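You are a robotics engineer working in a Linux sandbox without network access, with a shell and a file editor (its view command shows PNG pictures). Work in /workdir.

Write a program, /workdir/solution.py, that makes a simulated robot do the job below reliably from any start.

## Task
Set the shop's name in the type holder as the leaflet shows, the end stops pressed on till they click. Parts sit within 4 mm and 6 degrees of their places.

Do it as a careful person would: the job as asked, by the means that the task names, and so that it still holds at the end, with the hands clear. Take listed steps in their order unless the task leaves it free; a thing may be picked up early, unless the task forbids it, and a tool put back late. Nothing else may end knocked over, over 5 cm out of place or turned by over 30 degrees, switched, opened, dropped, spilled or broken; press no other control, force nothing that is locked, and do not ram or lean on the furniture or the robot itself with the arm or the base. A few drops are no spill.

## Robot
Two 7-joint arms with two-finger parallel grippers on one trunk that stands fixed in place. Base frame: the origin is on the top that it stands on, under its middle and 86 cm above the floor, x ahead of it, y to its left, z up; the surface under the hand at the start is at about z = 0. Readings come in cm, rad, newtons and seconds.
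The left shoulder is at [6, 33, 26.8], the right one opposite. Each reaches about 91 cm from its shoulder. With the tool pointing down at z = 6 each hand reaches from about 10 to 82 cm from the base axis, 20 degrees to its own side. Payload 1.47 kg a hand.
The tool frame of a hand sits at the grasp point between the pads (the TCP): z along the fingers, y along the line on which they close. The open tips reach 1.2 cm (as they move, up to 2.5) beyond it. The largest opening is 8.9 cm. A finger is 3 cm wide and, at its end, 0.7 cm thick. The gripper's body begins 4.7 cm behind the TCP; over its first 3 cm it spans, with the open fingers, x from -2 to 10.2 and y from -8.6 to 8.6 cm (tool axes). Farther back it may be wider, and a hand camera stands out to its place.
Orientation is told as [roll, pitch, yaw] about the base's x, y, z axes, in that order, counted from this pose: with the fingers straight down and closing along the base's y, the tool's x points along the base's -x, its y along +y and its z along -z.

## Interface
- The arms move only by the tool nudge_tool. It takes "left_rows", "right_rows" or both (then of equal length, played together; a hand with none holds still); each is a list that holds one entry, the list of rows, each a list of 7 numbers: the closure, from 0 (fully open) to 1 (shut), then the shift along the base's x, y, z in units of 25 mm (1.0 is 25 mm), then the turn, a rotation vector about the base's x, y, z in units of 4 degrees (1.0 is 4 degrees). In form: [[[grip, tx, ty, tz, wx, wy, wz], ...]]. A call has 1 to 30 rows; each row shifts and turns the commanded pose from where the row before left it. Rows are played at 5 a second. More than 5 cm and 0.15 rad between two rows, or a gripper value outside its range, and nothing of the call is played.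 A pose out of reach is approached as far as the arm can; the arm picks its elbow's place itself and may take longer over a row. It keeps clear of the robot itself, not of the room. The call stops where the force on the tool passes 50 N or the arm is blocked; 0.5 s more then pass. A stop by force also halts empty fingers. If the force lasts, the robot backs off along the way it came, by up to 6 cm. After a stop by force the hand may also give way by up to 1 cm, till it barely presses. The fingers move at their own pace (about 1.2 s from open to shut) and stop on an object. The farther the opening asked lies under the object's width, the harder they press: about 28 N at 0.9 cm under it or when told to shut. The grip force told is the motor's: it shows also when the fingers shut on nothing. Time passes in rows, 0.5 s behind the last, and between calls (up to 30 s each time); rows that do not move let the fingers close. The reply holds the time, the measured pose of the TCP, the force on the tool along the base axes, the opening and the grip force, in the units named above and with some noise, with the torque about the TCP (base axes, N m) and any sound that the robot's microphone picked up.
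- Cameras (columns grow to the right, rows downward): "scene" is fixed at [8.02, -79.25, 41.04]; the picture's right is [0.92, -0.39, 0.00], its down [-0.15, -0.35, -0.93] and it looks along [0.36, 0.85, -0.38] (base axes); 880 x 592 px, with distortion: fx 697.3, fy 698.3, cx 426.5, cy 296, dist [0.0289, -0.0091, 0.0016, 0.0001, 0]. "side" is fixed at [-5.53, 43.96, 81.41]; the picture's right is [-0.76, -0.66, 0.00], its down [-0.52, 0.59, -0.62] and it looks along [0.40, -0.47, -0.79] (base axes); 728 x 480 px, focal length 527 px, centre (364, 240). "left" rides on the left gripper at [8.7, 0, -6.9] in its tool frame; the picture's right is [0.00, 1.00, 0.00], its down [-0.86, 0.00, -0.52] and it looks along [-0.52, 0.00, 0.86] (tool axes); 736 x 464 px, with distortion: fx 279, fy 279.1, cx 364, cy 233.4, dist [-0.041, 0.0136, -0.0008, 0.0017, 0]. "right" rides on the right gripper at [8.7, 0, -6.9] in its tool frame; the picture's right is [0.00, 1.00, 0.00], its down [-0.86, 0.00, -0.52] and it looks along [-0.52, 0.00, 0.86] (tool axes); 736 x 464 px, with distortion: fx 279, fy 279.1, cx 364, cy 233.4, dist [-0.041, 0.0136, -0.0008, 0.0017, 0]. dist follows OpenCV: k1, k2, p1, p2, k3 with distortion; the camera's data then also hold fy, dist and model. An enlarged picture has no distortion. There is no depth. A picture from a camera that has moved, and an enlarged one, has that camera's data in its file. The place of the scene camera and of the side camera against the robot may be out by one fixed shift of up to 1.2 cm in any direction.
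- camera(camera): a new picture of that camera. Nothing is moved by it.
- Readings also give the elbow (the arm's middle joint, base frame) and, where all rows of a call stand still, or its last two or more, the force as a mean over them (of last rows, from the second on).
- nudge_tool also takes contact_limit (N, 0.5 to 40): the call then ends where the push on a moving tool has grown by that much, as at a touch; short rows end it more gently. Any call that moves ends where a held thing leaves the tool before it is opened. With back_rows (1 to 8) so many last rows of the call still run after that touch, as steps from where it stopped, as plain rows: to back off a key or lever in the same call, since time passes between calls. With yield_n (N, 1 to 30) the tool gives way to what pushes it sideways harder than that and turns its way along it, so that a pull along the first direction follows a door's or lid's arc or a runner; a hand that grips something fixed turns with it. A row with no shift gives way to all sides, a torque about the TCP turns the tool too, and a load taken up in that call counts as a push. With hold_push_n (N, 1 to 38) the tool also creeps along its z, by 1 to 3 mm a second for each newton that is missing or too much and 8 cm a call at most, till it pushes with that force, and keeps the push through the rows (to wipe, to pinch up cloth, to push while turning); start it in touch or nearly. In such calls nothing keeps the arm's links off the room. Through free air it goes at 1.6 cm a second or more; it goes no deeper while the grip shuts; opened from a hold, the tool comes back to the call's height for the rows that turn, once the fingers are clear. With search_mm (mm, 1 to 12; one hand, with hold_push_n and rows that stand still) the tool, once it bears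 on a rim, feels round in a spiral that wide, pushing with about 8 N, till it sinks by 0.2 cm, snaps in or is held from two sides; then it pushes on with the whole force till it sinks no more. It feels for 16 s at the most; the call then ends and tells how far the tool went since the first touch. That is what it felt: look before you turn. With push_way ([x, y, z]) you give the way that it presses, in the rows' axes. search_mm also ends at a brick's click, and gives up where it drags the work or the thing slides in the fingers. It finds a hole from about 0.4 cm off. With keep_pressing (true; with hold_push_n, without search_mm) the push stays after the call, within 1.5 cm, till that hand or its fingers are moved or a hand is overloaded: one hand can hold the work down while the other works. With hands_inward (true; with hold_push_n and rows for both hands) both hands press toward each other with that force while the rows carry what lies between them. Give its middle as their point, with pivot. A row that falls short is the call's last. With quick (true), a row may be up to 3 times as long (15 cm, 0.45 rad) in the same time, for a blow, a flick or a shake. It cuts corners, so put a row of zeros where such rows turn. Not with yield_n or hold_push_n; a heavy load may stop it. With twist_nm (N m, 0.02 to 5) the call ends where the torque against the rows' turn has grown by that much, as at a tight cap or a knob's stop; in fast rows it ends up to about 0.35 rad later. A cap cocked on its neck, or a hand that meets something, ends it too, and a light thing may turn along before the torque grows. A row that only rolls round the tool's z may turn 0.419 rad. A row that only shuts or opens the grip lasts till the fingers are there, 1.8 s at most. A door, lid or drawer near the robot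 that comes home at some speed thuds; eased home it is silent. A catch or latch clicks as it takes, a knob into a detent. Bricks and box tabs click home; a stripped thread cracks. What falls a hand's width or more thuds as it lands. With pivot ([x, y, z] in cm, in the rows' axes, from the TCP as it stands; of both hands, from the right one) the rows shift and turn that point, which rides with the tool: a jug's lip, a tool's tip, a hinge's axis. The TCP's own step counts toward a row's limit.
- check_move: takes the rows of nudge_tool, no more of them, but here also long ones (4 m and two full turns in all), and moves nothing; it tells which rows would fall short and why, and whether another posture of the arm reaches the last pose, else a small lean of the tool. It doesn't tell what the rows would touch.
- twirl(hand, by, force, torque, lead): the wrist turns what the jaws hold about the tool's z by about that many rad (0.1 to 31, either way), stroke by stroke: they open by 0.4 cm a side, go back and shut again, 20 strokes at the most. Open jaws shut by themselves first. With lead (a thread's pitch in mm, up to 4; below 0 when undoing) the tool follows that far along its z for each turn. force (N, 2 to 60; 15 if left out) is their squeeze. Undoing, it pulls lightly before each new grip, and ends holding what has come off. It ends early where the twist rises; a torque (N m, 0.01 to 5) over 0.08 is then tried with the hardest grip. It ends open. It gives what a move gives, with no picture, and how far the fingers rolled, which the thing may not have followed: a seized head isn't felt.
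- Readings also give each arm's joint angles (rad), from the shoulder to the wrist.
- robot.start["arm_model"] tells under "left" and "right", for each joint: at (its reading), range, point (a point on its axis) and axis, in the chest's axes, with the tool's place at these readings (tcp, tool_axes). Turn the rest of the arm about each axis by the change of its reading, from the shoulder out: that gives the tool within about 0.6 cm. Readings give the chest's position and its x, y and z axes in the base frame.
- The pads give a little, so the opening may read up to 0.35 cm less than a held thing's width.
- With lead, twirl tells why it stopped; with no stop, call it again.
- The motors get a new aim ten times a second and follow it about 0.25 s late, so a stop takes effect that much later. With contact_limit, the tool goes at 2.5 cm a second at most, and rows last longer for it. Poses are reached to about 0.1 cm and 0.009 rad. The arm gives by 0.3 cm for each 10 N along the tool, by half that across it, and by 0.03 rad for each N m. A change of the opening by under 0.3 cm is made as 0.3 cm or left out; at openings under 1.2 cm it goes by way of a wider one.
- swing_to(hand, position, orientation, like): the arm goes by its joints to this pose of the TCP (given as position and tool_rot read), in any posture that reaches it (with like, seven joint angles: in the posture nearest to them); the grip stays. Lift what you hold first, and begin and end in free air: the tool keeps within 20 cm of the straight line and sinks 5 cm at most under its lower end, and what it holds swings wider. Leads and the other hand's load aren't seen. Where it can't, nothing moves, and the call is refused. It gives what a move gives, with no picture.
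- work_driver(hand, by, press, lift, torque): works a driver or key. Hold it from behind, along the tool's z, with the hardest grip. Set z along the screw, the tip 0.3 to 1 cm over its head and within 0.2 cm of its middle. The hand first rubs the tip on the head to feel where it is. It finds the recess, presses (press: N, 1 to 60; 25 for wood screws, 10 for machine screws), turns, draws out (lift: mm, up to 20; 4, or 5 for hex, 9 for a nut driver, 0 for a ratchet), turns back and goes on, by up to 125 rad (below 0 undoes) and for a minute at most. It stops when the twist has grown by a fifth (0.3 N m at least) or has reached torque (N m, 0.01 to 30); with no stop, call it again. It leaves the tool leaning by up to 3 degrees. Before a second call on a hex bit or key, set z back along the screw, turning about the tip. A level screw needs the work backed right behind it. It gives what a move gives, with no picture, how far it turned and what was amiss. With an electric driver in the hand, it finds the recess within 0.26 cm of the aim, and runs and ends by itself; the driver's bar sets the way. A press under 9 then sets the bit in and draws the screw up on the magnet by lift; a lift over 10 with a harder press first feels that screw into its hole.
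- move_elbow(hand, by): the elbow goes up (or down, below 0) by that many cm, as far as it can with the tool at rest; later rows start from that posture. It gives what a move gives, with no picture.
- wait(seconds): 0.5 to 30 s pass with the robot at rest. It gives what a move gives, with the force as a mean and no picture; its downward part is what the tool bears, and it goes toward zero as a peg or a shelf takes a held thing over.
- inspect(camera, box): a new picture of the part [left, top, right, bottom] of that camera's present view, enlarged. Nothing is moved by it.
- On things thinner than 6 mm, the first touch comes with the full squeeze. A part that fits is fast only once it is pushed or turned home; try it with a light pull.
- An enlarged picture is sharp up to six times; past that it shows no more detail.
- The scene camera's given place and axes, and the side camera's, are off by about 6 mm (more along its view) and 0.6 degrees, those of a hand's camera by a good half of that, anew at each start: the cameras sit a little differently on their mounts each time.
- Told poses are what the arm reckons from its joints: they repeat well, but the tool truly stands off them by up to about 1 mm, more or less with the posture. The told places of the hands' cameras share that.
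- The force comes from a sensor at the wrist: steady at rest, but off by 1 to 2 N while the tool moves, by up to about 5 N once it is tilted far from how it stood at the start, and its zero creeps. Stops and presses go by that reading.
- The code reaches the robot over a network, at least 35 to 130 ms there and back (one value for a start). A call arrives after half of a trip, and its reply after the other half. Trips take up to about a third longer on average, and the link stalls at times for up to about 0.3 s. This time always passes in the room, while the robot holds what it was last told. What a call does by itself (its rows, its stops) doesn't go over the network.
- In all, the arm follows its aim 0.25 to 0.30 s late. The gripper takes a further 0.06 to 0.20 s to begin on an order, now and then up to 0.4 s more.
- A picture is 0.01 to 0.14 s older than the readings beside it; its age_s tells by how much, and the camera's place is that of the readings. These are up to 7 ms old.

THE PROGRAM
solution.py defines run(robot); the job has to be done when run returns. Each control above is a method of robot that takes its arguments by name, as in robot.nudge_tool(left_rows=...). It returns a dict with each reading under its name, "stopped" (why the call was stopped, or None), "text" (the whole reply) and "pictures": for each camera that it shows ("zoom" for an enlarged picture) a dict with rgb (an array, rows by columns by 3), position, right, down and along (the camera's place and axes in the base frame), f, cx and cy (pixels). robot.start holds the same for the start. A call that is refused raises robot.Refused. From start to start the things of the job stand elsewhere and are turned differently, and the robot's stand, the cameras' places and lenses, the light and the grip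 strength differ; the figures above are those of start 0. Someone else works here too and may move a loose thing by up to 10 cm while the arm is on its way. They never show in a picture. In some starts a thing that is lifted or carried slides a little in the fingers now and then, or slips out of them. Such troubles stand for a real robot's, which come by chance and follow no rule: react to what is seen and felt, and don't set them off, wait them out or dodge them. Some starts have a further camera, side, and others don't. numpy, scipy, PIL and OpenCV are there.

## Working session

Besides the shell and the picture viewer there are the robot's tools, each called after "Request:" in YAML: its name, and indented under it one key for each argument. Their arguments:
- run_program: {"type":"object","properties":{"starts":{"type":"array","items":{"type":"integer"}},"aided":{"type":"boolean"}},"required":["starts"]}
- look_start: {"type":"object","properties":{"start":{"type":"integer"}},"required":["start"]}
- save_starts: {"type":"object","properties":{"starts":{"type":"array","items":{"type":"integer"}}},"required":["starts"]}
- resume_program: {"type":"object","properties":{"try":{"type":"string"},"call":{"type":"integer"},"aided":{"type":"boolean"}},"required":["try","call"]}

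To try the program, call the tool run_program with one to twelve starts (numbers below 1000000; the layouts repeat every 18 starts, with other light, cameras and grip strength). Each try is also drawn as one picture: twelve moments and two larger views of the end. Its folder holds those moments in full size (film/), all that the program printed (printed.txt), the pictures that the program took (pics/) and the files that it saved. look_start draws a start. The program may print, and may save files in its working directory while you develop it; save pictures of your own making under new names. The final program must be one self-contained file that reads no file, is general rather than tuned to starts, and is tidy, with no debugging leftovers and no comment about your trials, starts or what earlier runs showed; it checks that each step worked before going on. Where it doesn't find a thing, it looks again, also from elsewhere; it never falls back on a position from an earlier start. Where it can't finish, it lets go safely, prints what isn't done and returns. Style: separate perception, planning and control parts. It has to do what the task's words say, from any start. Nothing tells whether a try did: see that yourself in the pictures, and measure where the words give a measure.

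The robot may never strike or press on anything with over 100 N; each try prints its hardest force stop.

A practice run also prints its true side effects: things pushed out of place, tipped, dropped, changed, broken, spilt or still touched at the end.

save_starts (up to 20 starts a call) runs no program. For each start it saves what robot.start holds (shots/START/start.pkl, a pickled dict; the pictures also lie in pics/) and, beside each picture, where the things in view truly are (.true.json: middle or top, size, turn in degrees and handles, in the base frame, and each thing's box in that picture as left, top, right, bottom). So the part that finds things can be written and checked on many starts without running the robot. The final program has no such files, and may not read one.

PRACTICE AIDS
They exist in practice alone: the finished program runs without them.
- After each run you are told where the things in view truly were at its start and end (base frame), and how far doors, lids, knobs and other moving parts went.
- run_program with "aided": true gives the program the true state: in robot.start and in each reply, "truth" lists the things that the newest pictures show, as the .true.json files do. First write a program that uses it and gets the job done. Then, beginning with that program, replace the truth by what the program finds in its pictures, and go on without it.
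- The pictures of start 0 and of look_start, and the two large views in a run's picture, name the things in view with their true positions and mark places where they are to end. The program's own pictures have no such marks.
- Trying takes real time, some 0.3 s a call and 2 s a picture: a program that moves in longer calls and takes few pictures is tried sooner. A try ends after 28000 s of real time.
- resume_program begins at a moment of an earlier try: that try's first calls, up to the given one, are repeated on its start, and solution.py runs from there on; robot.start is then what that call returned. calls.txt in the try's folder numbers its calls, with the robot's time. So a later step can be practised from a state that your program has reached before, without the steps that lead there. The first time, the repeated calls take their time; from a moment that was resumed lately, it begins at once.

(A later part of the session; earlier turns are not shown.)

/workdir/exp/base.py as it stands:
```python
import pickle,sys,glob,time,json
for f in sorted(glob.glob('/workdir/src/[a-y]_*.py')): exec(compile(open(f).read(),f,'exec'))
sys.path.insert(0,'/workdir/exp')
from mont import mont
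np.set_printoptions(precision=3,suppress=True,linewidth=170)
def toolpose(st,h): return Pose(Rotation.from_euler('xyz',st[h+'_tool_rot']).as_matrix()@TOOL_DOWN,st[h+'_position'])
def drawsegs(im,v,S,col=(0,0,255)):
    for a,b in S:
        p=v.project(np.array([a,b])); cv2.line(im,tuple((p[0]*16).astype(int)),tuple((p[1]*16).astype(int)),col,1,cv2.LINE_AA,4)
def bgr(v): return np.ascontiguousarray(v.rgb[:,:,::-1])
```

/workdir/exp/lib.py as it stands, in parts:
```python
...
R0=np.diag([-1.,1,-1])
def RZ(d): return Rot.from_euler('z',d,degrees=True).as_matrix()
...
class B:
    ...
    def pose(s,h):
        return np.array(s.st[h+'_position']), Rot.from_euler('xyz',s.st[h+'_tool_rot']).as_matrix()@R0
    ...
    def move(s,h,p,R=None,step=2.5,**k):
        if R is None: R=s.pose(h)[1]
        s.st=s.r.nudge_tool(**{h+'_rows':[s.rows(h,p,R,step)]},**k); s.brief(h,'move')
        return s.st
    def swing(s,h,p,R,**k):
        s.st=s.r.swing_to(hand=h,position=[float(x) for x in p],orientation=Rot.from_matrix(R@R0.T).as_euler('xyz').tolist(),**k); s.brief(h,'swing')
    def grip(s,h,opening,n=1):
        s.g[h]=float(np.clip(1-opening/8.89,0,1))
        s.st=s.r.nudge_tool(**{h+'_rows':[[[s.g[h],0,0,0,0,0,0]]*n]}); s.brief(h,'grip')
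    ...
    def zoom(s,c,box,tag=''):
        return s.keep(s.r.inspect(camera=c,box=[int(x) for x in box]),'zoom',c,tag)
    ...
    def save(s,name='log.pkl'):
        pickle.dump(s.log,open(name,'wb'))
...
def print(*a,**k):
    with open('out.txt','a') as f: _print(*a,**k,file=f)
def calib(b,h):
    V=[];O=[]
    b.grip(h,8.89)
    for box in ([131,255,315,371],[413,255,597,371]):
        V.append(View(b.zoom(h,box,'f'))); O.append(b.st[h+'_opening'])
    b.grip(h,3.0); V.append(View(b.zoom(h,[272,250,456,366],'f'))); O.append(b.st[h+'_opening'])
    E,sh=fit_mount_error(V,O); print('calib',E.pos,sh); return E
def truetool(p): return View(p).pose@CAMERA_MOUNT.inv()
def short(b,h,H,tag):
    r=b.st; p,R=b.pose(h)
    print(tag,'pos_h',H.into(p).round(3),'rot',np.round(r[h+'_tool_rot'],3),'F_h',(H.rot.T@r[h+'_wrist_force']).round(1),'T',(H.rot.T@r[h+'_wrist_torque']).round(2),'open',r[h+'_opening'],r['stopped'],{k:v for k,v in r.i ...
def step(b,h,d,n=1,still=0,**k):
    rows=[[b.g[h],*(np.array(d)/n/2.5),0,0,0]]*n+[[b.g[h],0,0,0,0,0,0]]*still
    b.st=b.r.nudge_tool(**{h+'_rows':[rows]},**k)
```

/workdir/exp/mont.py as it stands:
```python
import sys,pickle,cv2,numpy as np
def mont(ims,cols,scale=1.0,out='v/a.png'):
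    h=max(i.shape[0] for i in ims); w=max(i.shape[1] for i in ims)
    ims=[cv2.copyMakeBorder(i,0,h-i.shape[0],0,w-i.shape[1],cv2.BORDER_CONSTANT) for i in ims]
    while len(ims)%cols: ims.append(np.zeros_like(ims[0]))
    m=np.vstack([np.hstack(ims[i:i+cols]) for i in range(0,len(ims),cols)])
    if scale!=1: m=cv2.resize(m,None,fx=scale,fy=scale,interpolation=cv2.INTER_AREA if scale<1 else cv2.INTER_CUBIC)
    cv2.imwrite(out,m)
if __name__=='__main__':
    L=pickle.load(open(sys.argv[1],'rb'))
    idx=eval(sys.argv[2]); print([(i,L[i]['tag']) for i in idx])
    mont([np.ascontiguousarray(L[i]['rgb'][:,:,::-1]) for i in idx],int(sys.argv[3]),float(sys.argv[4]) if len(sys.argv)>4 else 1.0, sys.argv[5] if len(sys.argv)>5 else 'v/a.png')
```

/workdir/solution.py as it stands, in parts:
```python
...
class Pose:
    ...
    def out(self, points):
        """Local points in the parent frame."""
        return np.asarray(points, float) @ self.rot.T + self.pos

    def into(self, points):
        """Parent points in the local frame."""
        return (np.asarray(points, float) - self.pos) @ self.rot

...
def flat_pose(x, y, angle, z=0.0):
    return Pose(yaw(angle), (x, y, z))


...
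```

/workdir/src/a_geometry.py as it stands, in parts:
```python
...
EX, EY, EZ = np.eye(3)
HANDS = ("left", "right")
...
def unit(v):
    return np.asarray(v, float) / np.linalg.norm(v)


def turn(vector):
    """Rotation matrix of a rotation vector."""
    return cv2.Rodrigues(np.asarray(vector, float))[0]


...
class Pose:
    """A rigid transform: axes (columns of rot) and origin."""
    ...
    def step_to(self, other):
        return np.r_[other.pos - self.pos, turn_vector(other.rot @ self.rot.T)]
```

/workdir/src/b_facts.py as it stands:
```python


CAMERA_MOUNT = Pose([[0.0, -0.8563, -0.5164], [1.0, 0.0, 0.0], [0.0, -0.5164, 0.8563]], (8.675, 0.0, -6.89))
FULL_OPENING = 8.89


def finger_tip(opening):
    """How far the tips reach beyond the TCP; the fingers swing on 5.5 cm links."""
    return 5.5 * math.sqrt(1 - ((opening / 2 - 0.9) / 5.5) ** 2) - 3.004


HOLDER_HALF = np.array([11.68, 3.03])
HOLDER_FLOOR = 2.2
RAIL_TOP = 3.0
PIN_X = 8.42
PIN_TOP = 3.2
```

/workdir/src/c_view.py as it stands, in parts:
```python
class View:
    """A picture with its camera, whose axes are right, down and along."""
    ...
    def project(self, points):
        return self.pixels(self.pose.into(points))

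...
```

View /workdir/v/a.png

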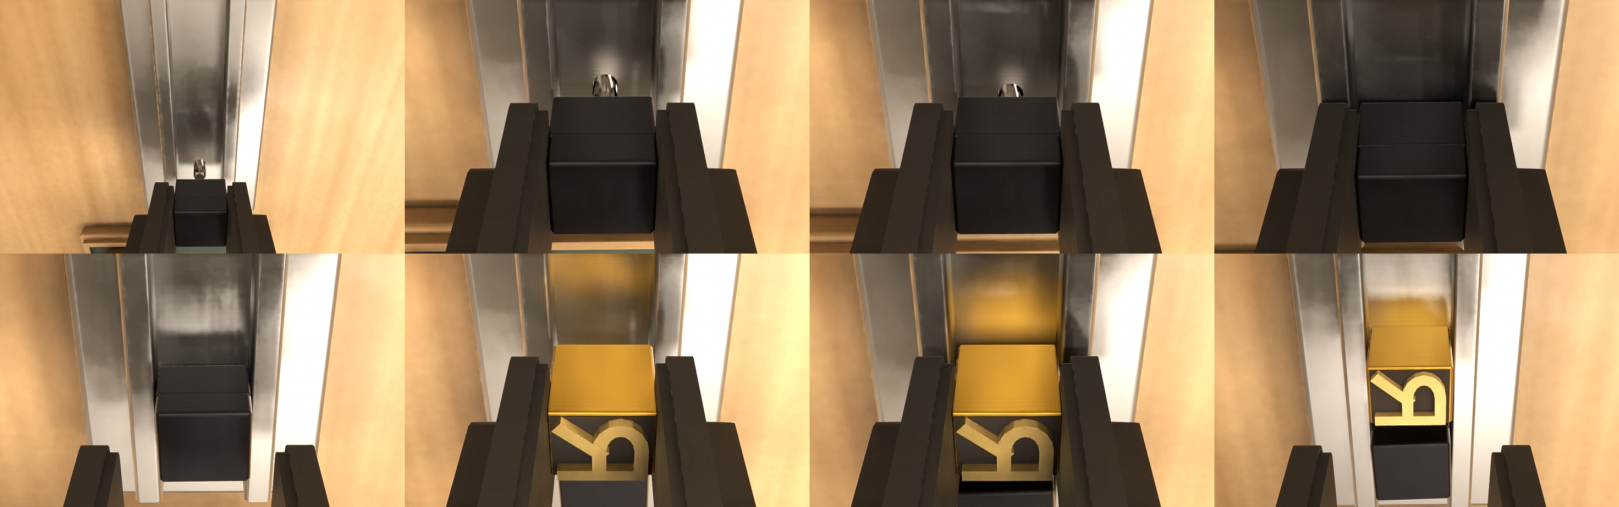

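```bash
cd /workdir
cat >> exp/lib.py <<'E'
def extra(b): print('   TEXT',[l for l in b.st['text'].split('\n') if not l.startswith(('left_','right_','chest','t:','right joints','left joints'))])
E
cat > exp/e4.py <<'E'
def run(robot):
    b=B(robot); h='right'
    b.move('left',[35,42,30],R0); b.move(h,[34,-38,14],R0); E=calib(b,h)
    b.move(h,[30.3,-18.6,10],RZ(1)@R0); b.move(h,[30.3,-18.6,4.65],RZ(1)@R0); b.grip(h,0,2); b.zoom(h,[272,220,456,336],'held')
    b.move(h,[30.3,-18.6,10]); R=RZ(-90)@R0
    b.swing(h,[31,-8.42,8],R)
    H=flat_pose(31,0,-math.pi/2)
    b.move(h,H.out([8.55,0.1,7.2]),R); short(b,h,H,'hover')
    p=b.zoom(h,[272,220,456,336],'hover2'); print('true',H.into(truetool(p).pos))
    step(b,h,[0,0,-.8],8,contact_limit=4); short(b,h,H,'down'); extra(b)
    b.st=robot.nudge_tool(right_rows=[[[b.g[h],0,0,0,0,0,0]]*5],hold_push_n=9,search_mm=4); short(b,h,H,'search'); extra(b)
    b.zoom(h,[272,220,456,336],'on')
    for i in range(9):
        step(b,h,[0,0,-.1],1,2); short(b,h,H,f'down{i}'); extra(b)
        if b.st[h+'_wrist_force'][2]>30: break
    b.grip(h,3.0); step(b,h,[0,0,4],2); b.zoom(h,[272,180,456,296],'released')
    b.grip(h,0.3); b.move(h,H.out([8.47,0,7.0]),R); step(b,h,[0,0,-.6],6,contact_limit=4); short(b,h,H,'down'); extra(b)
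    for i in range(12):
        step(b,h,[0,0,-.12],1,2); short(b,h,H,f'press{i}'); extra(b)
        if b.st[h+'_wrist_force'][2]>36: break
    step(b,h,[0,0,4],2); b.grip(h,3.0); b.zoom(h,[272,180,456,296],'pressed')
    P=np.array([25.6,-17.2,0])+RZ(8)@[-.9,0,0]
    b.swing(h,P+[0,0,10],RZ(8)@R0); b.move(h,P+[0,0,4.6],RZ(8)@R0); b.grip(h,0,2); b.move(h,P+[0,0,10])
    b.swing(h,H.out([4,0,8]),R);  b.move(h,H.out([4,0.15,7.0]),R); short(b,h,H,'hover')
    b.zoom(h,[272,220,456,336],'held')
    step(b,h,[0,0,-1.4],14,contact_limit=3); short(b,h,H,'down'); extra(b)
    b.st=robot.nudge_tool(right_rows=[[[b.g[h],0,0,0,0,0,0]]*5],hold_push_n=5,search_mm=3); short(b,h,H,'search'); extra(b)
    b.zoom(h,[272,220,456,336],'in')
    step(b,h,[0,0,.3],1,2); short(b,h,H,'up')
    step(b,h,H.rot@[2.5,0,0],25,contact_limit=3); short(b,h,H,'slide'); extra(b)
    b.zoom(h,[272,220,456,336],'against')
    b.grip(h,3.0); step(b,h,[0,0,4],2); b.zoom(h,[272,180,456,296],'released')
    b.save()
E
cat src/[a-y]_*.py exp/lib.py exp/e4.py > solution.py
cat > show.sh <<'E'
grep -vE '^(move|swing)|TEXT \[\]' $1/out.txt | sed -E "s/ None \{\}//; s/right \[.*F \[/F [/; s/ q \[.*STOP//; s/  +/ /g" | cut -c1-${2:-400}
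E
```

```text
(no output)
```

Request:
run_program:
  starts: [17]

```text
start 17: the program ran to its end; ended at 103 s after 64 calls; force stops 0; side effects: none; picture: runs/007_start17/film.png
truly, at the start (base frame, cm): type holder middle [31.0, 0.0, 1.7], turned -90.0 degrees; diamond type middle [37.5, 36.7, 1.2], turned 8.0 degrees; letter l type middle [22.3, -39.5, 0.7], turned -56.0 degrees; letter e type middle [33.4, 34.5, 2.2], turned -85.0 degrees; letter v type middle [22.5, 23.6, 0.9], turned -158.0 degrees; letter a type middle [38.1, -27.2, 1.0], turned -157.0 degrees; letter r type middle [36.4, 23.1, 2.4], turned 152.0 degrees; letter r type middle [25.6, -17.2, 2.2], turned 8.0 degrees; letter o type middle [28.8, 34.9, 2.2], turned -172.0 degrees; diamond type middle [21.7, -28.9, 1.2], turned 74.0 degrees; end stop middle [23.1, 34.7, 1.4], turned 106.0 degrees; end stop middle [30.3, -18.6, 2.0], turned 1.0 degrees; letter t type middle [33.9, 29.2, 2.2], turned -85.0 degrees; type tray middle [31.3, 26.2, 0.7], turned -85.0 degrees; leaflet middle [64.6, -6.4, 13.3], turned -82.0 degrees; letter n type middle [32.0, -28.9, 2.2], turned -89.0 degrees
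truly, at the end (base frame, cm): type holder middle [31.0, 0.0, 1.7], turned -90.0 degrees; diamond type middle [37.5, 36.7, 1.2], turned 8.0 degrees; letter l type middle [22.3, -39.5, 0.7], turned -56.0 degrees; letter e type middle [33.4, 34.5, 2.2], turned -85.0 degrees; letter v type middle [22.5, 23.6, 0.9], turned -158.0 degrees; letter a type middle [38.1, -27.2, 1.0], turned -157.0 degrees; letter r type middle [36.4, 23.1, 2.4], turned 152.0 degrees; letter r type middle [31.0, -7.3, 3.4], turned -90.0 degrees; letter o type middle [28.8, 34.9, 2.2], turned -172.0 degrees; diamond type middle [21.7, -28.9, 1.2], turned 74.0 degrees; end stop middle [23.1, 34.7, 1.4], turned 106.0 degrees; end stop middle [30.3, -18.7, 2.1], turned 3.0 degrees; type board middle [29.2, -26.2, 0.7], turned -89.0 degrees; letter n type middle [32.0, -28.9, 2.2], turned -89.0 degrees; letter t type middle [33.9, 29.2, 2.2], turned -85.0 degrees; leaflet middle [64.6, -6.4, 13.3], turned -82.0 degrees
```

```bash
cd /workdir; sh show.sh runs/007_start17
```

```text
grip t 7.1 F [0.0, 0.2, 0.0] T [-0.04, 0.0, 0.0] open 8.88 0.1
grip t 9.2 F [0.0, 0.2, -0.1] T [-0.03, 0.0, 0.01] open 3.0 0.0
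calib [ 0.13179557 -0.01624223 0.20023611] 1.0
grip t 14.5 F [-0.2, -0.2, 0.2] T [0.01, -0.01, 0.0] open 2.08 28.1
hover pos_h [8.61 0.07 7.18] rot [-0.002 0. -1.571] F_h [0.2 0.1 0.3] T [-0.01 0.04 0.01] open 0.0
true [8.66327058 0.1052169 7.22116764]
down pos_h [8.58 0.07 6.38] rot [-0.003 0. -1.567] F_h [0.3 0.1 0.3] T [-0.01 0.05 0.01] open 0.0
search pos_h [8.48 0.51 5.73] rot [-0.004 0.003 -1.566] F_h [-1.3 -4. 10. ] T [-0.1 0.04 -0.02] open 0.0 None {'the right tool went since the first touch': [0.35, 0.03, 0.0]}
 TEXT ['the right tool went since the first touch: [0.35, 0.03, 0.0]']
down0 pos_h [8.48 0.51 5.73] rot [-0.004 0.003 -1.566] F_h [-1.2 -3.9 10. ] T [-0.11 0.04 -0.01] open 0.0
down1 pos_h [8.48 0.51 5.73] rot [-0.004 0.003 -1.566] F_h [-0.4 -4.9 12.8] T [-0.13 0.02 -0.01] open 0.0
down2 pos_h [8.48 0.51 5.73] rot [-0.004 0.003 -1.566] F_h [ 0.5 -5.7 15.3] T [-0.17 0. -0.01] open 0.0
down3 pos_h [8.48 0.51 5.73] rot [-0.005 0.003 -1.566] F_h [ 1.3 -6.5 18.1] T [-0.19 -0.03 -0.01] open 0.0
down4 pos_h [8.48 0.51 5.73] rot [-0.005 0.003 -1.566] F_h [ 2. -7.4 20.6] T [-0.23 -0.07 -0.01] open 0.0
down5 pos_h [8.48 0.51 5.73] rot [-0.005 0.003 -1.566] F_h [ 3. -8.2 23.2] T [-0.25 -0.09 0.01] open 0.0
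down6 pos_h [8.48 0.52 5.73] rot [-0.005 0.002 -1.566] F_h [ 3.9 -9. 25.9] T [-0.29 -0.11 0. ] open 0.0
down7 pos_h [8.48 0.52 5.73] rot [-0.007 0.002 -1.565] F_h [ 4.7 -10. 28.6] T [-0.29 -0.12 -0.01] open 0.0
down8 pos_h [8.47 0.52 5.73] rot [-0.007 0.002 -1.565] F_h [ 5.4 -10.6 31.2] T [-0.35 -0.17 0. ] open 0.0
grip t 53.3 F [-0.1, -0.1, 0.1] T [0.02, -0.01, 0.0] open 3.0 0.1
grip t 55.9 F [-0.2, -0.2, 0.0] T [0.03, -0.03, 0.0] open 0.4 0.0
down pos_h [8.41 0.04 6.42] rot [ 0. 0.002 -1.574] F_h [-0. -0.1 0.2] T [ 0.01 -0. 0.01] open 0.4
press0 pos_h [8.42 0.03 6.29] rot [ 0. 0.002 -1.574] F_h [-0. -0.1 0.3] T [0.02 0.01 0. ] open 0.4
press1 pos_h [8.42 0.03 6.21] rot [ 0. 0.002 -1.574] F_h [ 0.1 -0.2 0.3] T [0.03 0.02 0.01] open 0.4
press2 pos_h [8.4 0.03 6.12] rot [ 0. 0.002 -1.574] F_h [ 0.1 -0. 0.4] T [0.01 0.03 0.01] open 0.4
press3 pos_h [8.39 0.03 5.91] rot [ 0. 0.002 -1.574] F_h [ 0.1 -0.1 0.4] T [0.02 0.02 0. ] open 0.4
press4 pos_h [8.5 0.08 5.78] rot [ 0. 0.002 -1.574] F_h [ 0.2 -0.1 0.1] T [0.03 0.03 0. ] open 0.4
press5 pos_h [8.48 0.05 5.71] rot [ 0. 0.002 -1.574] F_h [0. 0. 0.8] T [-0.02 0.03 0.01] open 0.4
press6 pos_h [8.47 0.05 5.71] rot [ 0. 0.002 -1.574] F_h [ 0.6 -0.7 2.8] T [-0.04 0.01 0.01] open 0.4
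press7 pos_h [ 8.45 -0.01 5.63] rot [-0.002 0.002 -1.573] F_h [ 0.7 -2.2 4.4] T [-0.08 0.01 0. ] open 0.43
press8 pos_h [8.33 0.1 5.71] rot [ 0. 0.002 -1.569] F_h [ 1.1 -3.4 10.1] T [-0.09 -0.03 0.01] open 0.0
press9 pos_h [8.31 0.24 5.73] rot [ 0.002 -0.002 -1.569] F_h [ 1.6 -0.8 10.9] T [-0.04 -0.04 -0.01] open 0.24
press10 pos_h [8.31 0.23 5.73] rot [ 0.002 -0.002 -1.569] F_h [ 2.7 -1.4 14. ] T [-0.06 -0.08 -0.01] open 0.24
press11 pos_h [8.31 0.24 5.73] rot [ 0.002 -0.002 -1.569] F_h [ 3.5 -1.8 16.4] T [-0.08 -0.11 0. ] open 0.24
grip t 77.2 F [0.0, 0.0, 0.2] T [0.0, 0.0, 0.0] open 2.95 0.1
grip t 82.7 F [-0.2, -0.1, 0.2] T [0.0, -0.02, 0.0] open 2.08 28.3
hover pos_h [4.06 0.15 6.99] rot [ 0.002 0. -1.573] F_h [-0. -0.2 -0.6] T [0.04 0.01 0. ] open 2.08
down pos_h [4.02 0.09 6.48] rot [ 0.002 0.002 -1.571] F_h [-0. -0.7 0.1] T [0.01 0.06 0.01] open 2.08 stopped in row 8 (right hand): the force on the tool changed by as much as was asked; the commanded pose now lies on the row's line, as far along as the tool got {'stopped in row 8 (right hand)': "the force on the tool changed by as much as was asked; the commanded pose now lies on the row's line,
 TEXT ["stopped in row 8 (right hand): the force on the tool changed by as much as was asked; the commanded pose now lies on the row's line, as far along as the tool got"]
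search pos_h [4. 0.06 5.77] rot [-0.011 -0.009 -1.573] F_h [ 0.3 -0.4 0.5] T [0.01 0.03 0. ] open 2.08 stopped in row 5 (right hand): it sank and bears again, or is held from two sides; the commanded pose is now the measured one {'the right tool went since the first touch': [-0.02, -0.01, -0.66], 'stopped in row 5 (right hand)': 'it sank and bears again, or is held from two sides; the commanded po
 TEXT ['the right tool went since the first touch: [-0.02, -0.01, -0.66]', 'stopped in row 5 (right hand): it sank and bears again, or is held from two sides; the commanded pose is now the measured one']
up pos_h [3.99 0.04 6.09] rot [-0.011 -0.009 -1.573] F_h [ 0. 0. -0.6] T [0.01 0.01 0. ] open 2.08
slide pos_h [6.41 0.04 6.08] rot [-0.011 -0.009 -1.573] F_h [-0.6 -0.6 -0.2] T [0.03 0.03 0. ] open 2.08 stopped in row 25 (right hand): the force on the tool changed by as much as was asked; the commanded pose now lies on the row's line, as far along as the tool got {'stopped in row 25 (right hand)': "the force on the tool changed by as much as was asked; the commanded pose now lies on the row's 
 TEXT ["stopped in row 25 (right hand): the force on the tool changed by as much as was asked; the commanded pose now lies on the row's line, as far along as the tool got"]
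grip t 101.2 F [-0.2, 0.1, 0.1] T [-0.01, -0.03, 0.01] open 3.0 0.0
```

```bash
cd /workdir; sed -n 6,11p runs/007_start17/out.txt | cut -c1-420; python3 exp/mont.py runs/007_start17/log.pkl "[3,8]" 2 0.7
```

```text
move t 11.8 right [30.26, -18.54, 9.96] [0.002, 0.0, 0.016] F [0.2, -0.3, 0.3] T [0.04, 0.02, 0.01] open 3.0 0.0 q [0.798, -0.449, -0.293, 2.864, -0.188, 0.719, -2.482] STOP None {}
move t 13.1 right [30.35, -18.66, 4.63] [0.004, 0.002, 0.016] F [0.5, -0.1, 0.2] T [0.0, 0.07, 0.0] open 3.0 0.0 q [0.822, -0.239, -0.335, 2.906, -0.164, 0.468, -2.513] STOP None {}
grip t 14.5 right [30.35, -18.67, 4.73] [-0.005, 0.002, 0.015] F [-0.2, -0.2, 0.2] T [0.01, -0.01, 0.0] open 2.08 28.1 q [0.819, -0.241, -0.326, 2.902, -0.175, 0.478, -2.499] STOP None {}
move t 15.9 right [30.24, -18.54, 10.01] [-0.005, 0.002, 0.015] F [-0.1, -0.2, -0.2] T [0.03, -0.01, 0.0] open 2.08 0.2 q [0.799, -0.449, -0.29, 2.859, -0.192, 0.726, -2.475] STOP None {}
swing t 16.6 right [30.24, -18.54, 9.99] [-0.005, 0.002, 0.015] F [0.1, 0.1, -0.2] T [0.0, 0.02, 0.0] open 0.0 23.0 q [0.799, -0.447, -0.29, 2.859, -0.192, 0.726, -2.475] STOP stopped (right hand): the held thing left the tool; the commanded pose is now the measured one {'stopped (right hand)': 'the held thing left the tool; the commanded pose is now the measured one'}
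move t 20.0 right [31.07, -8.61, 7.18] [-0.002, 0.0, -1.571] F [0.1, -0.2, 0.3] T [0.04, 0.01, 0.01] open 0.0 22.9 q [0.71, -0.098, 0.063, 2.667, 0.014, 0.574, -0.81] STOP None {}
[(3, 'held'), (8, 'held')]
```

View /workdir/v/a.png

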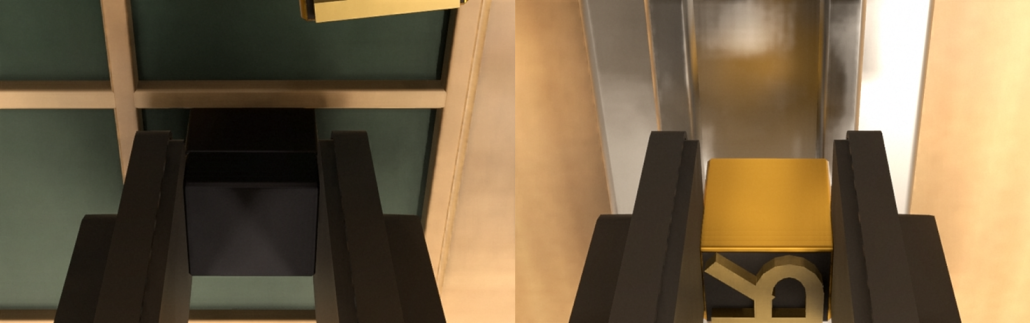

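```bash
cd /workdir
cat > exp/e4.py <<'E'
def run(robot):
    b=B(robot); h='right'
    b.move('left',[35,42,30],R0); b.move(h,[34,-38,14],R0); E=calib(b,h)
    b.move(h,[30.3,-18.6,10],RZ(1)@R0); b.move(h,[30.3,-18.6,4.5],RZ(1)@R0); b.grip(h,0,2); b.zoom(h,[272,220,456,336],'held')
    b.move(h,[30.3,-18.6,8]); R=RZ(-90)@R0
    b.swing(h,[31,-8.42,8],R)
    H=flat_pose(31,0,-math.pi/2)
    b.move(h,H.out([8.55,0.1,7.2]),R); short(b,h,H,'hover')
    if b.st[h+'_opening']<1.8: return
    p=b.zoom(h,[272,220,456,336],'hover2'); print('true',H.into(truetool(p).pos))
    step(b,h,[0,0,-.8],8,contact_limit=4); short(b,h,H,'down')
    b.st=robot.nudge_tool(right_rows=[[[b.g[h],0,0,0,0,0,0]]*5],hold_push_n=9,search_mm=4); short(b,h,H,'search')
    b.zoom(h,[272,220,456,336],'on')
    for i in range(11):
        step(b,h,[0,0,-.1],1,2); short(b,h,H,f'down{i}')
        if b.st[h+'_wrist_force'][2]>30: break
    b.grip(h,3.0); step(b,h,[0,0,4],2); b.zoom(h,[272,180,456,296],'released')
    b.grip(h,0.3); b.move(h,H.out([8.47,0,7.6]),R); step(b,h,[0,0,-1.2],12,contact_limit=4); short(b,h,H,'down')
    for i in range(14):
        step(b,h,[0,0,-.12],1,2); short(b,h,H,f'press{i}')
        if b.st[h+'_wrist_force'][2]>36: break
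    step(b,h,[0,0,4],2); b.grip(h,3.0); b.zoom(h,[272,180,456,296],'pressed')
    b.move(h,H.out([8.47,0,5.75]),R); b.grip(h,1.6,2); short(b,h,H,'regrip')
    for i in range(5):
        step(b,h,[0,0,.1],1,2); short(b,h,H,f'pull{i}')
    b.save()
E
cat src/[a-y]_*.py exp/lib.py exp/e4.py > solution.py
```

```text
(no output)
```

Request:
run_program:
  starts: [17]

```text
start 17: the program ran to its end; ended at 80 s after 57 calls; force stops 0; side effects: ns stop is still touched; picture: runs/008_start17/film.png
truly, at the start (base frame, cm): type holder middle [31.0, 0.0, 1.7], turned -90.0 degrees; diamond type middle [37.5, 36.7, 1.2], turned 8.0 degrees; letter l type middle [22.3, -39.5, 0.7], turned -56.0 degrees; letter e type middle [33.4, 34.5, 2.2], turned -85.0 degrees; letter v type middle [22.5, 23.6, 0.9], turned -158.0 degrees; letter a type middle [38.1, -27.2, 1.0], turned -157.0 degrees; letter r type middle [36.4, 23.1, 2.4], turned 152.0 degrees; letter r type middle [25.6, -17.2, 2.2], turned 8.0 degrees; letter o type middle [28.8, 34.9, 2.2], turned -172.0 degrees; diamond type middle [21.7, -28.9, 1.2], turned 74.0 degrees; end stop middle [23.1, 34.7, 1.4], turned 106.0 degrees; end stop middle [30.3, -18.6, 2.0], turned 1.0 degrees; letter t type middle [33.9, 29.2, 2.2], turned -85.0 degrees; type tray middle [31.3, 26.2, 0.7], turned -85.0 degrees; leaflet middle [64.6, -6.4, 13.3], turned -82.0 degrees; letter n type middle [32.0, -28.9, 2.2], turned -89.0 degrees
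truly, at the end (base frame, cm): type holder middle [31.0, 0.0, 1.7], turned -90.0 degrees; diamond type middle [37.5, 36.7, 1.2], turned 8.0 degrees; letter l type middle [22.3, -39.5, 0.7], turned -56.0 degrees; letter e type middle [33.4, 34.5, 2.2], turned -85.0 degrees; letter v type middle [22.5, 23.6, 0.9], turned -158.0 degrees; letter a type middle [38.1, -27.2, 1.0], turned -157.0 degrees; letter r type middle [36.4, 23.1, 2.4], turned 152.0 degrees; letter r type middle [25.6, -17.2, 2.2], turned 8.0 degrees; letter o type middle [28.8, 34.9, 2.2], turned -172.0 degrees; diamond type middle [21.7, -28.9, 1.2], turned 74.0 degrees; end stop middle [23.1, 34.7, 1.4], turned 106.0 degrees; end stop middle [31.0, -8.5, 3.7], turned -90.0 degrees; type board middle [29.2, -26.2, 0.7], turned -89.0 degrees; letter n type middle [32.0, -28.9, 2.2], turned -89.0 degrees; letter t type middle [33.9, 29.2, 2.2], turned -85.0 degrees; leaflet middle [64.6, -6.4, 13.3], turned -82.0 degrees
```

```bash
cd /workdir; sh show.sh runs/008_start17 330
```

```text
grip t 7.1 F [-0.1, -0.1, 0.2] T [0.01, -0.02, 0.0] open 8.88 0.1
grip t 9.2 F [0.0, 0.1, 0.0] T [-0.02, -0.01, 0.01] open 3.0 0.0
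calib [ 0.13890133 -0.01206589 0.19901547] 1.0
grip t 14.5 F [0.1, 0.0, 0.3] T [0.0, 0.01, 0.01] open 2.08 28.0
hover pos_h [8.51 0.03 7.16] rot [-0.007 -0.005 -1.571] F_h [ 0.1 0.1 -0.6] T [-0.02 0.01 0.01] open 2.08
true [8.61509623 0.05125072 7.20445531]
down pos_h [8.42 0.06 6.56] rot [-0.007 -0.005 -1.571] F_h [-1. -0.2 -0.8] T [0. 0.13 0.01] open 2.08 stopped in row 8 (right hand): the force on the tool changed by as much as was asked; the commanded pose now lies on the row's line, as far along as the tool got {'stopped in row 8 (right hand)': "the force on the tool changed b
search pos_h [ 8.39 -0.14 5.64] rot [ 0.03 -0.004 -1.573] F_h [-0.5 0. 1.2] T [-0.01 0.04 0. ] open 2.11 stopped in row 5 (right hand): it sank and bears again, or is held from two sides; the commanded pose is now the measured one {'the right tool went since the first touch': [-0.19, 0.03, -0.13], 'heard': 'snap', 'stopped in ro
down0 pos_h [ 8.39 -0.14 5.64] rot [ 0.03 -0.004 -1.573] F_h [ 0.6 -0.5 3.6] T [-0.07 0.01 0. ] open 2.11
down1 pos_h [ 8.39 -0.14 5.64] rot [ 0.03 -0.004 -1.573] F_h [ 1.7 -1.6 6.3] T [-0.06 0.01 0.02] open 2.11
down2 pos_h [ 8.39 -0.14 5.64] rot [ 0.03 -0.004 -1.573] F_h [ 2.6 -2.3 9.1] T [-0.11 0. 0.01] open 2.11
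down3 pos_h [ 8.39 -0.14 5.63] rot [ 0.03 -0.004 -1.573] F_h [ 3.4 -3.3 11.7] T [-0.14 -0.03 0.01] open 2.11
down4 pos_h [ 8.39 -0.14 5.63] rot [ 0.03 -0.004 -1.573] F_h [ 4.6 -4.2 14.2] T [-0.16 -0.01 0.01] open 2.11
down5 pos_h [ 8.39 -0.14 5.63] rot [ 0.03 -0.004 -1.573] F_h [ 5.3 -5. 17. ] T [-0.2 -0.07 0.01] open 2.11
down6 pos_h [ 8.39 -0.14 5.63] rot [ 0.028 -0.005 -1.573] F_h [ 6.1 -5.9 19.7] T [-0.23 -0.11 -0.01] open 2.11
down7 pos_h [ 8.39 -0.14 5.63] rot [ 0.028 -0.005 -1.573] F_h [ 7. -7. 22.5] T [-0.24 -0.14 -0.02] open 2.11
down8 pos_h [ 8.38 -0.14 5.63] rot [ 0.028 -0.005 -1.573] F_h [ 7.9 -7.9 25.1] T [-0.22 -0.14 -0.02] open 2.11
down9 pos_h [ 8.38 -0.14 5.56] rot [ 0.028 -0.005 -1.571] F_h [ 8. -7.8 26.2] T [-0.31 -0.16 0.04] open 2.11
down10 pos_h [ 8.38 -0.14 5.56] rot [ 0.028 -0.005 -1.571] F_h [ 9. -8.3 27.8] T [-0.31 -0.16 0.05] open 2.11
grip t 46.5 F [0.0, -0.2, 0.4] T [0.03, 0.0, 0.0] open 2.95 0.0
grip t 49.1 F [-0.1, -0.2, 0.2] T [0.04, -0.01, 0.0] open 0.32 0.0
down pos_h [8.45 0.02 6.67] rot [ 0.005 -0.002 -1.571] F_h [ 0.3 -0.1 0.6] T [0.02 0.04 0. ] open 0.32 stopped in row 11 (right hand): the force on the tool changed by as much as was asked; the commanded pose now lies on the row's line, as far along as the tool got {'stopped in row 11 (right hand)': "the force on the tool change
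press0 pos_h [8.45 0.03 6.67] rot [ 0.005 -0.002 -1.571] F_h [ 1. -0.6 3. ] T [-0.02 0.02 0.01] open 0.32
press1 pos_h [8.45 0.03 6.67] rot [ 0.005 -0.002 -1.571] F_h [ 1.7 -1.6 5.6] T [-0.06 -0.01 0. ] open 0.36
press2 pos_h [8.45 0.04 6.67] rot [ 0.005 -0.002 -1.571] F_h [ 2.7 -2.5 8.4] T [-0.09 -0.01 0. ] open 0.36
press3 pos_h [ 8.37 -0.08 6.62] rot [ 0.002 0. -1.571] F_h [ 0.9 -6.2 11.4] T [-0.15 -0.04 -0.01] open 0.0
press4 pos_h [ 8.37 -0.08 6.61] rot [ 0.002 0. -1.569] F_h [ 1.9 -7. 14. ] T [-0.19 -0.04 0.02] open 0.0
press5 pos_h [ 8.37 -0.08 6.61] rot [ 0.002 -0.002 -1.569] F_h [ 3.6 -8.9 19.5] T [-0.2 -0.1 0.01] open 0.0
press6 pos_h [ 8.37 -0.08 6.61] rot [ 0.002 -0.002 -1.569] F_h [ 4.7 -9.9 22. ] T [-0.22 -0.1 0. ] open 0.0
press7 pos_h [ 8.36 -0.08 6.61] rot [ 0.002 -0.002 -1.569] F_h [ 5.4 -10.7 24.7] T [-0.25 -0.14 0.01] open 0.0
press8 pos_h [ 8.36 -0.07 6.61] rot [ 0.002 -0.002 -1.569] F_h [ 6.5 -11.5 27.3] T [-0.27 -0.14 0.01] open 0.0
press9 pos_h [ 8.36 -0.07 6.61] rot [ 0.002 -0.002 -1.569] F_h [ 7.1 -12.2 29.9] T [-0.3 -0.19 0.02] open 0.0
press10 pos_h [ 8.36 -0.07 6.61] rot [ 0.002 -0.002 -1.569] F_h [ 9. -14. 35.2] T [-0.34 -0.22 0.02] open 0.0
press11 pos_h [ 8.36 -0.07 6.6 ] rot [ 0.002 -0.002 -1.569] F_h [ 9.8 -14.7 37.6] T [-0.37 -0.26 0.03] open 0.0
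grip t 70.7 F [-0.1, -0.1, -0.1] T [0.02, -0.02, 0.0] open 3.0 0.1
grip t 73.8 F [-2.9, -0.2, 1.3] T [0.03, 0.02, -0.02] open 2.08 16.2
regrip pos_h [ 8.47 -0.08 5.71] rot [-0.003 0. -1.569] F_h [ 0.2 -2.9 1.3] T [-0.02 0.03 -0.02] open 2.08
pull0 pos_h [ 8.47 -0.08 5.72] rot [-0.005 0. -1.569] F_h [-0.6 -2.4 0.1] T [-0.03 0.06 -0.02] open 2.08
pull1 pos_h [ 8.47 -0.08 5.72] rot [-0.005 0. -1.569] F_h [-1.4 -1.9 -2.9] T [-0.05 0.09 -0.01] open 2.08
pull2 pos_h [ 8.47 -0.08 5.72] rot [-0.005 0. -1.567] F_h [-2.3 -0.9 -5.8] T [-0.05 0.09 0. ] open 2.08
pull3 pos_h [ 8.47 -0.08 5.72] rot [-0.005 0. -1.567] F_h [-3.2 0.2 -8.6] T [-0.03 0.09 0.01] open 2.08
pull4 pos_h [8.47 0.01 6.18] rot [-0.005 0. -1.567] F_h [-0.3 -1.6 -0.9] T [-0.09 0.02 0. ] open 2.11 None {'heard': 'pop'}
```

```bash
cd /workdir
cat > src/h_arm.py <<'E'


def turns_about(axis, angles):
    """A stack of rotations about the y (1) or z (2) axis."""
    c, s = np.cos(angles), np.sin(angles)
    i, j = (2, 0) if axis == 1 else (0, 1)
    out = np.zeros(np.shape(angles) + (3, 3))
    out[..., axis, axis] = 1.0
    out[..., i, i] = out[..., j, j] = c
    out[..., j, i], out[..., i, j] = s, -s
    return out


def spheres(capsules):
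    """Spheres (x, y, z, radius) that fill capsules (from, to, radius)."""
    out = []
    for a, b, radius in capsules:
        count = int(np.ceil(np.linalg.norm(np.subtract(b, a)) / (0.8 * radius))) + 1
        out += [(*p, radius) for p in np.linspace(a, b, count)]
    return np.array(out)


class Arm:
    """Kinematics of one arm, from the joint axes that the robot tells."""

    AXES = (2, 1, 2, 1, 2, 1, 2)

    def __init__(self, model, chest):
        undo, points, axes = Pose(), [], []
        for reading, point, axis in zip(model["at"], np.array(model["point"]), model["axis"]):
            points.append(undo.out(point))
            axes.append(undo.rot @ axis)
            rot = turn(-reading * unit(axis))
            undo = undo @ Pose(rot, point - rot @ point)
        self.shoulder = chest + points[0]
        self.pivots = (np.array(points) - points[0]) * (1, 0, 1)
        self.signs = np.sign([axis[k] for axis, k in zip(axes, self.AXES)])
        self.limits = np.array(model["range"], float)
        tool = undo @ Pose(np.array(model["tool_axes"]).T, model["tcp"])
        self.home = Pose(np.round(tool.rot), (tool.pos - points[0]) * (1, 0, 1))
        parts = [spheres(capsules) for capsules in LINK_CAPSULES]
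        self.ball_links = np.concatenate([np.full(len(part), k) for k, part in enumerate(parts)])
        self.balls = np.vstack(parts)
        on_tool = self.ball_links == 7
        self.balls[on_tool, :3] = self.home.out(self.balls[on_tool, :3])

    def frames(self, postures):
        """Rotation and shift of the foot and the seven links, for each posture."""
        angles = np.atleast_2d(postures) * self.signs
        rots = [np.tile(np.eye(3), (len(angles), 1, 1))]
        shifts = [np.tile(self.shoulder, (len(angles), 1))]
        for k, (axis, pivot) in enumerate(zip(self.AXES, self.pivots)):
            rots.append(rots[-1] @ turns_about(axis, angles[:, k]))
            shifts.append(shifts[-1] + (rots[-2] - rots[-1]) @ pivot)
        return np.stack(rots, 1), np.stack(shifts, 1)

    def tool_poses(self, postures):
        rots, shifts = self.frames(postures)
        return [Pose(r, s) @ self.home for r, s in zip(rots[:, 7], shifts[:, 7])]

    def ball_centres(self, postures):
        rots, shifts = self.frames(postures)
        return np.einsum("nkij,kj->nki", rots[:, self.ball_links], self.balls[:, :3]) + shifts[:, self.ball_links]

    def postures(self, tool, margin=0.08):
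        """Postures that put the tool at this pose, sampled over the last joint's angle."""
        elbow, wrist = self.pivots[3], self.pivots[5]
        fore = wrist - elbow
        upper_length, fore_length = np.linalg.norm(elbow), np.linalg.norm(fore)
        q7 = np.arange(-3.0, 3.0, 0.04)
        r6 = tool.rot @ self.home.rot.T @ turns_about(2, -q7)
        centre = tool.pos - self.shoulder - r6 @ (self.home.pos - wrist)
        span = np.linalg.norm(centre, axis=1)
        bend = (span ** 2 - upper_length ** 2 - fore_length ** 2) / (2 * upper_length * fore_length)
        q4 = np.arccos(np.clip(bend, -1, 1)) + math.atan2(elbow[0], elbow[2]) - math.atan2(fore[0], fore[2])
        r4 = turns_about(1, q4)
        line_local = elbow + r4 @ fore
        line_local /= np.linalg.norm(line_local, axis=1, keepdims=True)
        side_local = np.cross(EY, line_local)
        line, axis6 = centre / span[:, None], r6[:, :, 1]
        along = np.sum(line * axis6, 1)
        across = axis6 - along[:, None] * line
        width = np.maximum(np.linalg.norm(across, axis=1), 1e-9)
        across /= width[:, None]
        share = -along * np.sum(r4[:, :, 2] * line_local, 1) / (width * np.sum(r4[:, :, 2] * side_local, 1))
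        possible = (np.abs(bend) < 1) & (np.abs(share) < 1)
        rest = np.sqrt(np.maximum(1 - share ** 2, 0))[:, None] * np.cross(line, across)
        local = np.stack([line_local, side_local, np.cross(line_local, side_local)], 1)
        found = []
        for side in (share[:, None] * across + rest, share[:, None] * across - rest):
            r3 = np.stack([line, side, np.cross(line, side)], 2) @ local
            r56 = np.swapaxes(r3 @ r4, 1, 2) @ r6
            q5, q6 = np.arctan2(-r56[:, 0, 1], r56[:, 1, 1]), np.arctan2(-r56[:, 2, 0], r56[:, 2, 2])
            for flip in (1, -1):
                q1 = np.arctan2(flip * r3[:, 1, 2], flip * r3[:, 0, 2])
                q2 = flip * np.arccos(np.clip(r3[:, 2, 2], -1, 1))
                q3 = np.arctan2(flip * r3[:, 2, 1], -flip * r3[:, 2, 0])
                found.append(np.column_stack([q1, q2, q3, q4, q5, q6, q7])[possible] * self.signs)
        found = np.vstack(found)
        return found[np.all((found > self.limits[:, 0] + margin) & (found < self.limits[:, 1] - margin), axis=1)]
E
cat >> src/b_facts.py <<'E'

# Capsules of the foot and the links, from the shoulder with the arm straight up; the last in tool axes.
LINK_CAPSULES = (
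    [((0, 0, -25), (0, 0, -12), 4.9)],
    [((0, 0, -10), (0, 0, 0), 5.2)],
    [((0, 0, 0), (0, 7, 0), 5.0), ((0, 7, 0), (0, 7, 9), 4.6), ((0, 7, 9), (0, 0, 13), 4.6), ((0, 0, 13), (0, 0, 19), 4.6)],
    [((0, 0, 21), (5.25, 0, 29.3), 4.6)],
    [((5.25, 0, 29.3), (5.25, -6, 29.3), 4.4), ((5.25, -6, 29.3), (-2.5, 0, 42), 4.2), ((-2.5, 0, 42), (-2.5, 0, 46), 4.0)],
    [((-2.5, 0, 48), (-2.5, 0, 52), 4.0), ((-2.5, 0, 52), (-2.5, 5, 57), 3.5), ((-2.5, 5, 57), (-2.5, 5, 63.55), 3.5)],
    [((-2.5, 2, 63.55), (-2.5, -1, 63.55), 3.9), ((-10.1, 0, 63), (-10.1, 0, 70), 4.0)],
    [((0, 0, -15), (0, 0, -9), 4.0), ((0, -2.5, -8.5), (0, 2.5, -8.5), 2.8), ((4, 0, -12), (8.7, 0, -7.5), 1.2),
     ((8.9, -0.6, -7.4), (8.9, 0.6, -7.4), 2.0)],
)
MAST_CAPSULES = [((0, 0, 0), (0, 0, 6), 4.5), ((-4, 0, 8), (5, 0, 8), 3.0), ((0, 0, 8), (-15, 0, 70), 2.5)]
E
cat > exp/m.py <<'E'
exec(open('exp/base.py').read())
d=pickle.load(open('shots/2/start.pkl','rb'))
A={h:Arm(d['arm_model'][h],np.array(d['chest position'])) for h in HANDS}
for h in HANDS:
    q=np.array(d[h+'_joint angles']); T=A[h].tool_poses(q)[0]; print(T.step_to(toolpose(d,h)))
    t=time.time(); Q=A[h].postures(T); print(len(Q),time.time()-t,Q[np.argmin(np.abs(Q-q).sum(1))],q, max(np.abs(P.step_to(T)).max() for P in A[h].tool_poses(Q)))
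ims=[]
cols=[(255,0,0),(0,255,0),(0,0,255),(255,255,0),(255,0,255),(0,255,255),(255,128,0),(0,128,255)]
for s,c in ((2,'scene'),(1,'scene'),(10,'side'),(17,'side')):
    d=pickle.load(open(f'shots/{s}/start.pkl','rb')); v=View(d['pictures'][c]); im=bgr(v)
    def draw(C,r,col):
        m=np.zeros(im.shape[:2],np.uint8)
        for p,rr in zip(C,r):
            if v.pose.into(p)[2]>5:
                u=unit(p-v.pose.pos); a=unit(np.cross(u,EZ)); b=np.cross(u,a); t=np.linspace(0,6.28,24)[:,None]
                cv2.fillConvexPoly(m,v.project(p+rr*(a*np.cos(t)+b*np.sin(t))).astype(np.int32),1)
        cv2.drawContours(im,cv2.findContours(m,0,1)[0],-1,col,1)
    for h in HANDS:
        C=A[h].ball_centres(d[h+'_joint angles'])[0]
        for k in range(8): draw(C[A[h].ball_links==k],A[h].balls[A[h].ball_links==k,3],cols[k])
    M=spheres(MAST_CAPSULES); draw(M[:,:3],M[:,3],(255,255,255))
    ims.append(im)
mont(ims,2,.9)
E
python3 exp/m.py
```

```text
[-0.038  0.037  0.042 -0.    -0.001  0.   ]
176 0.0006844997406005859 [ 1.003 -0.452 -0.362  2.171 -0.157  1.4   -2.44 ] [ 1.002 -0.452 -0.361  2.171 -0.157  1.4   -2.44 ] 0.01644645919690646
[-0.01   0.    -0.039  0.     0.001  0.   ]
167 0.0005898475646972656 [ 1.009 -0.439 -0.357  2.123 -0.149  1.435 -2.44 ] [ 1.056 -0.447 -0.393  2.122 -0.166  1.438 -2.423] 0.005483849750817171
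```

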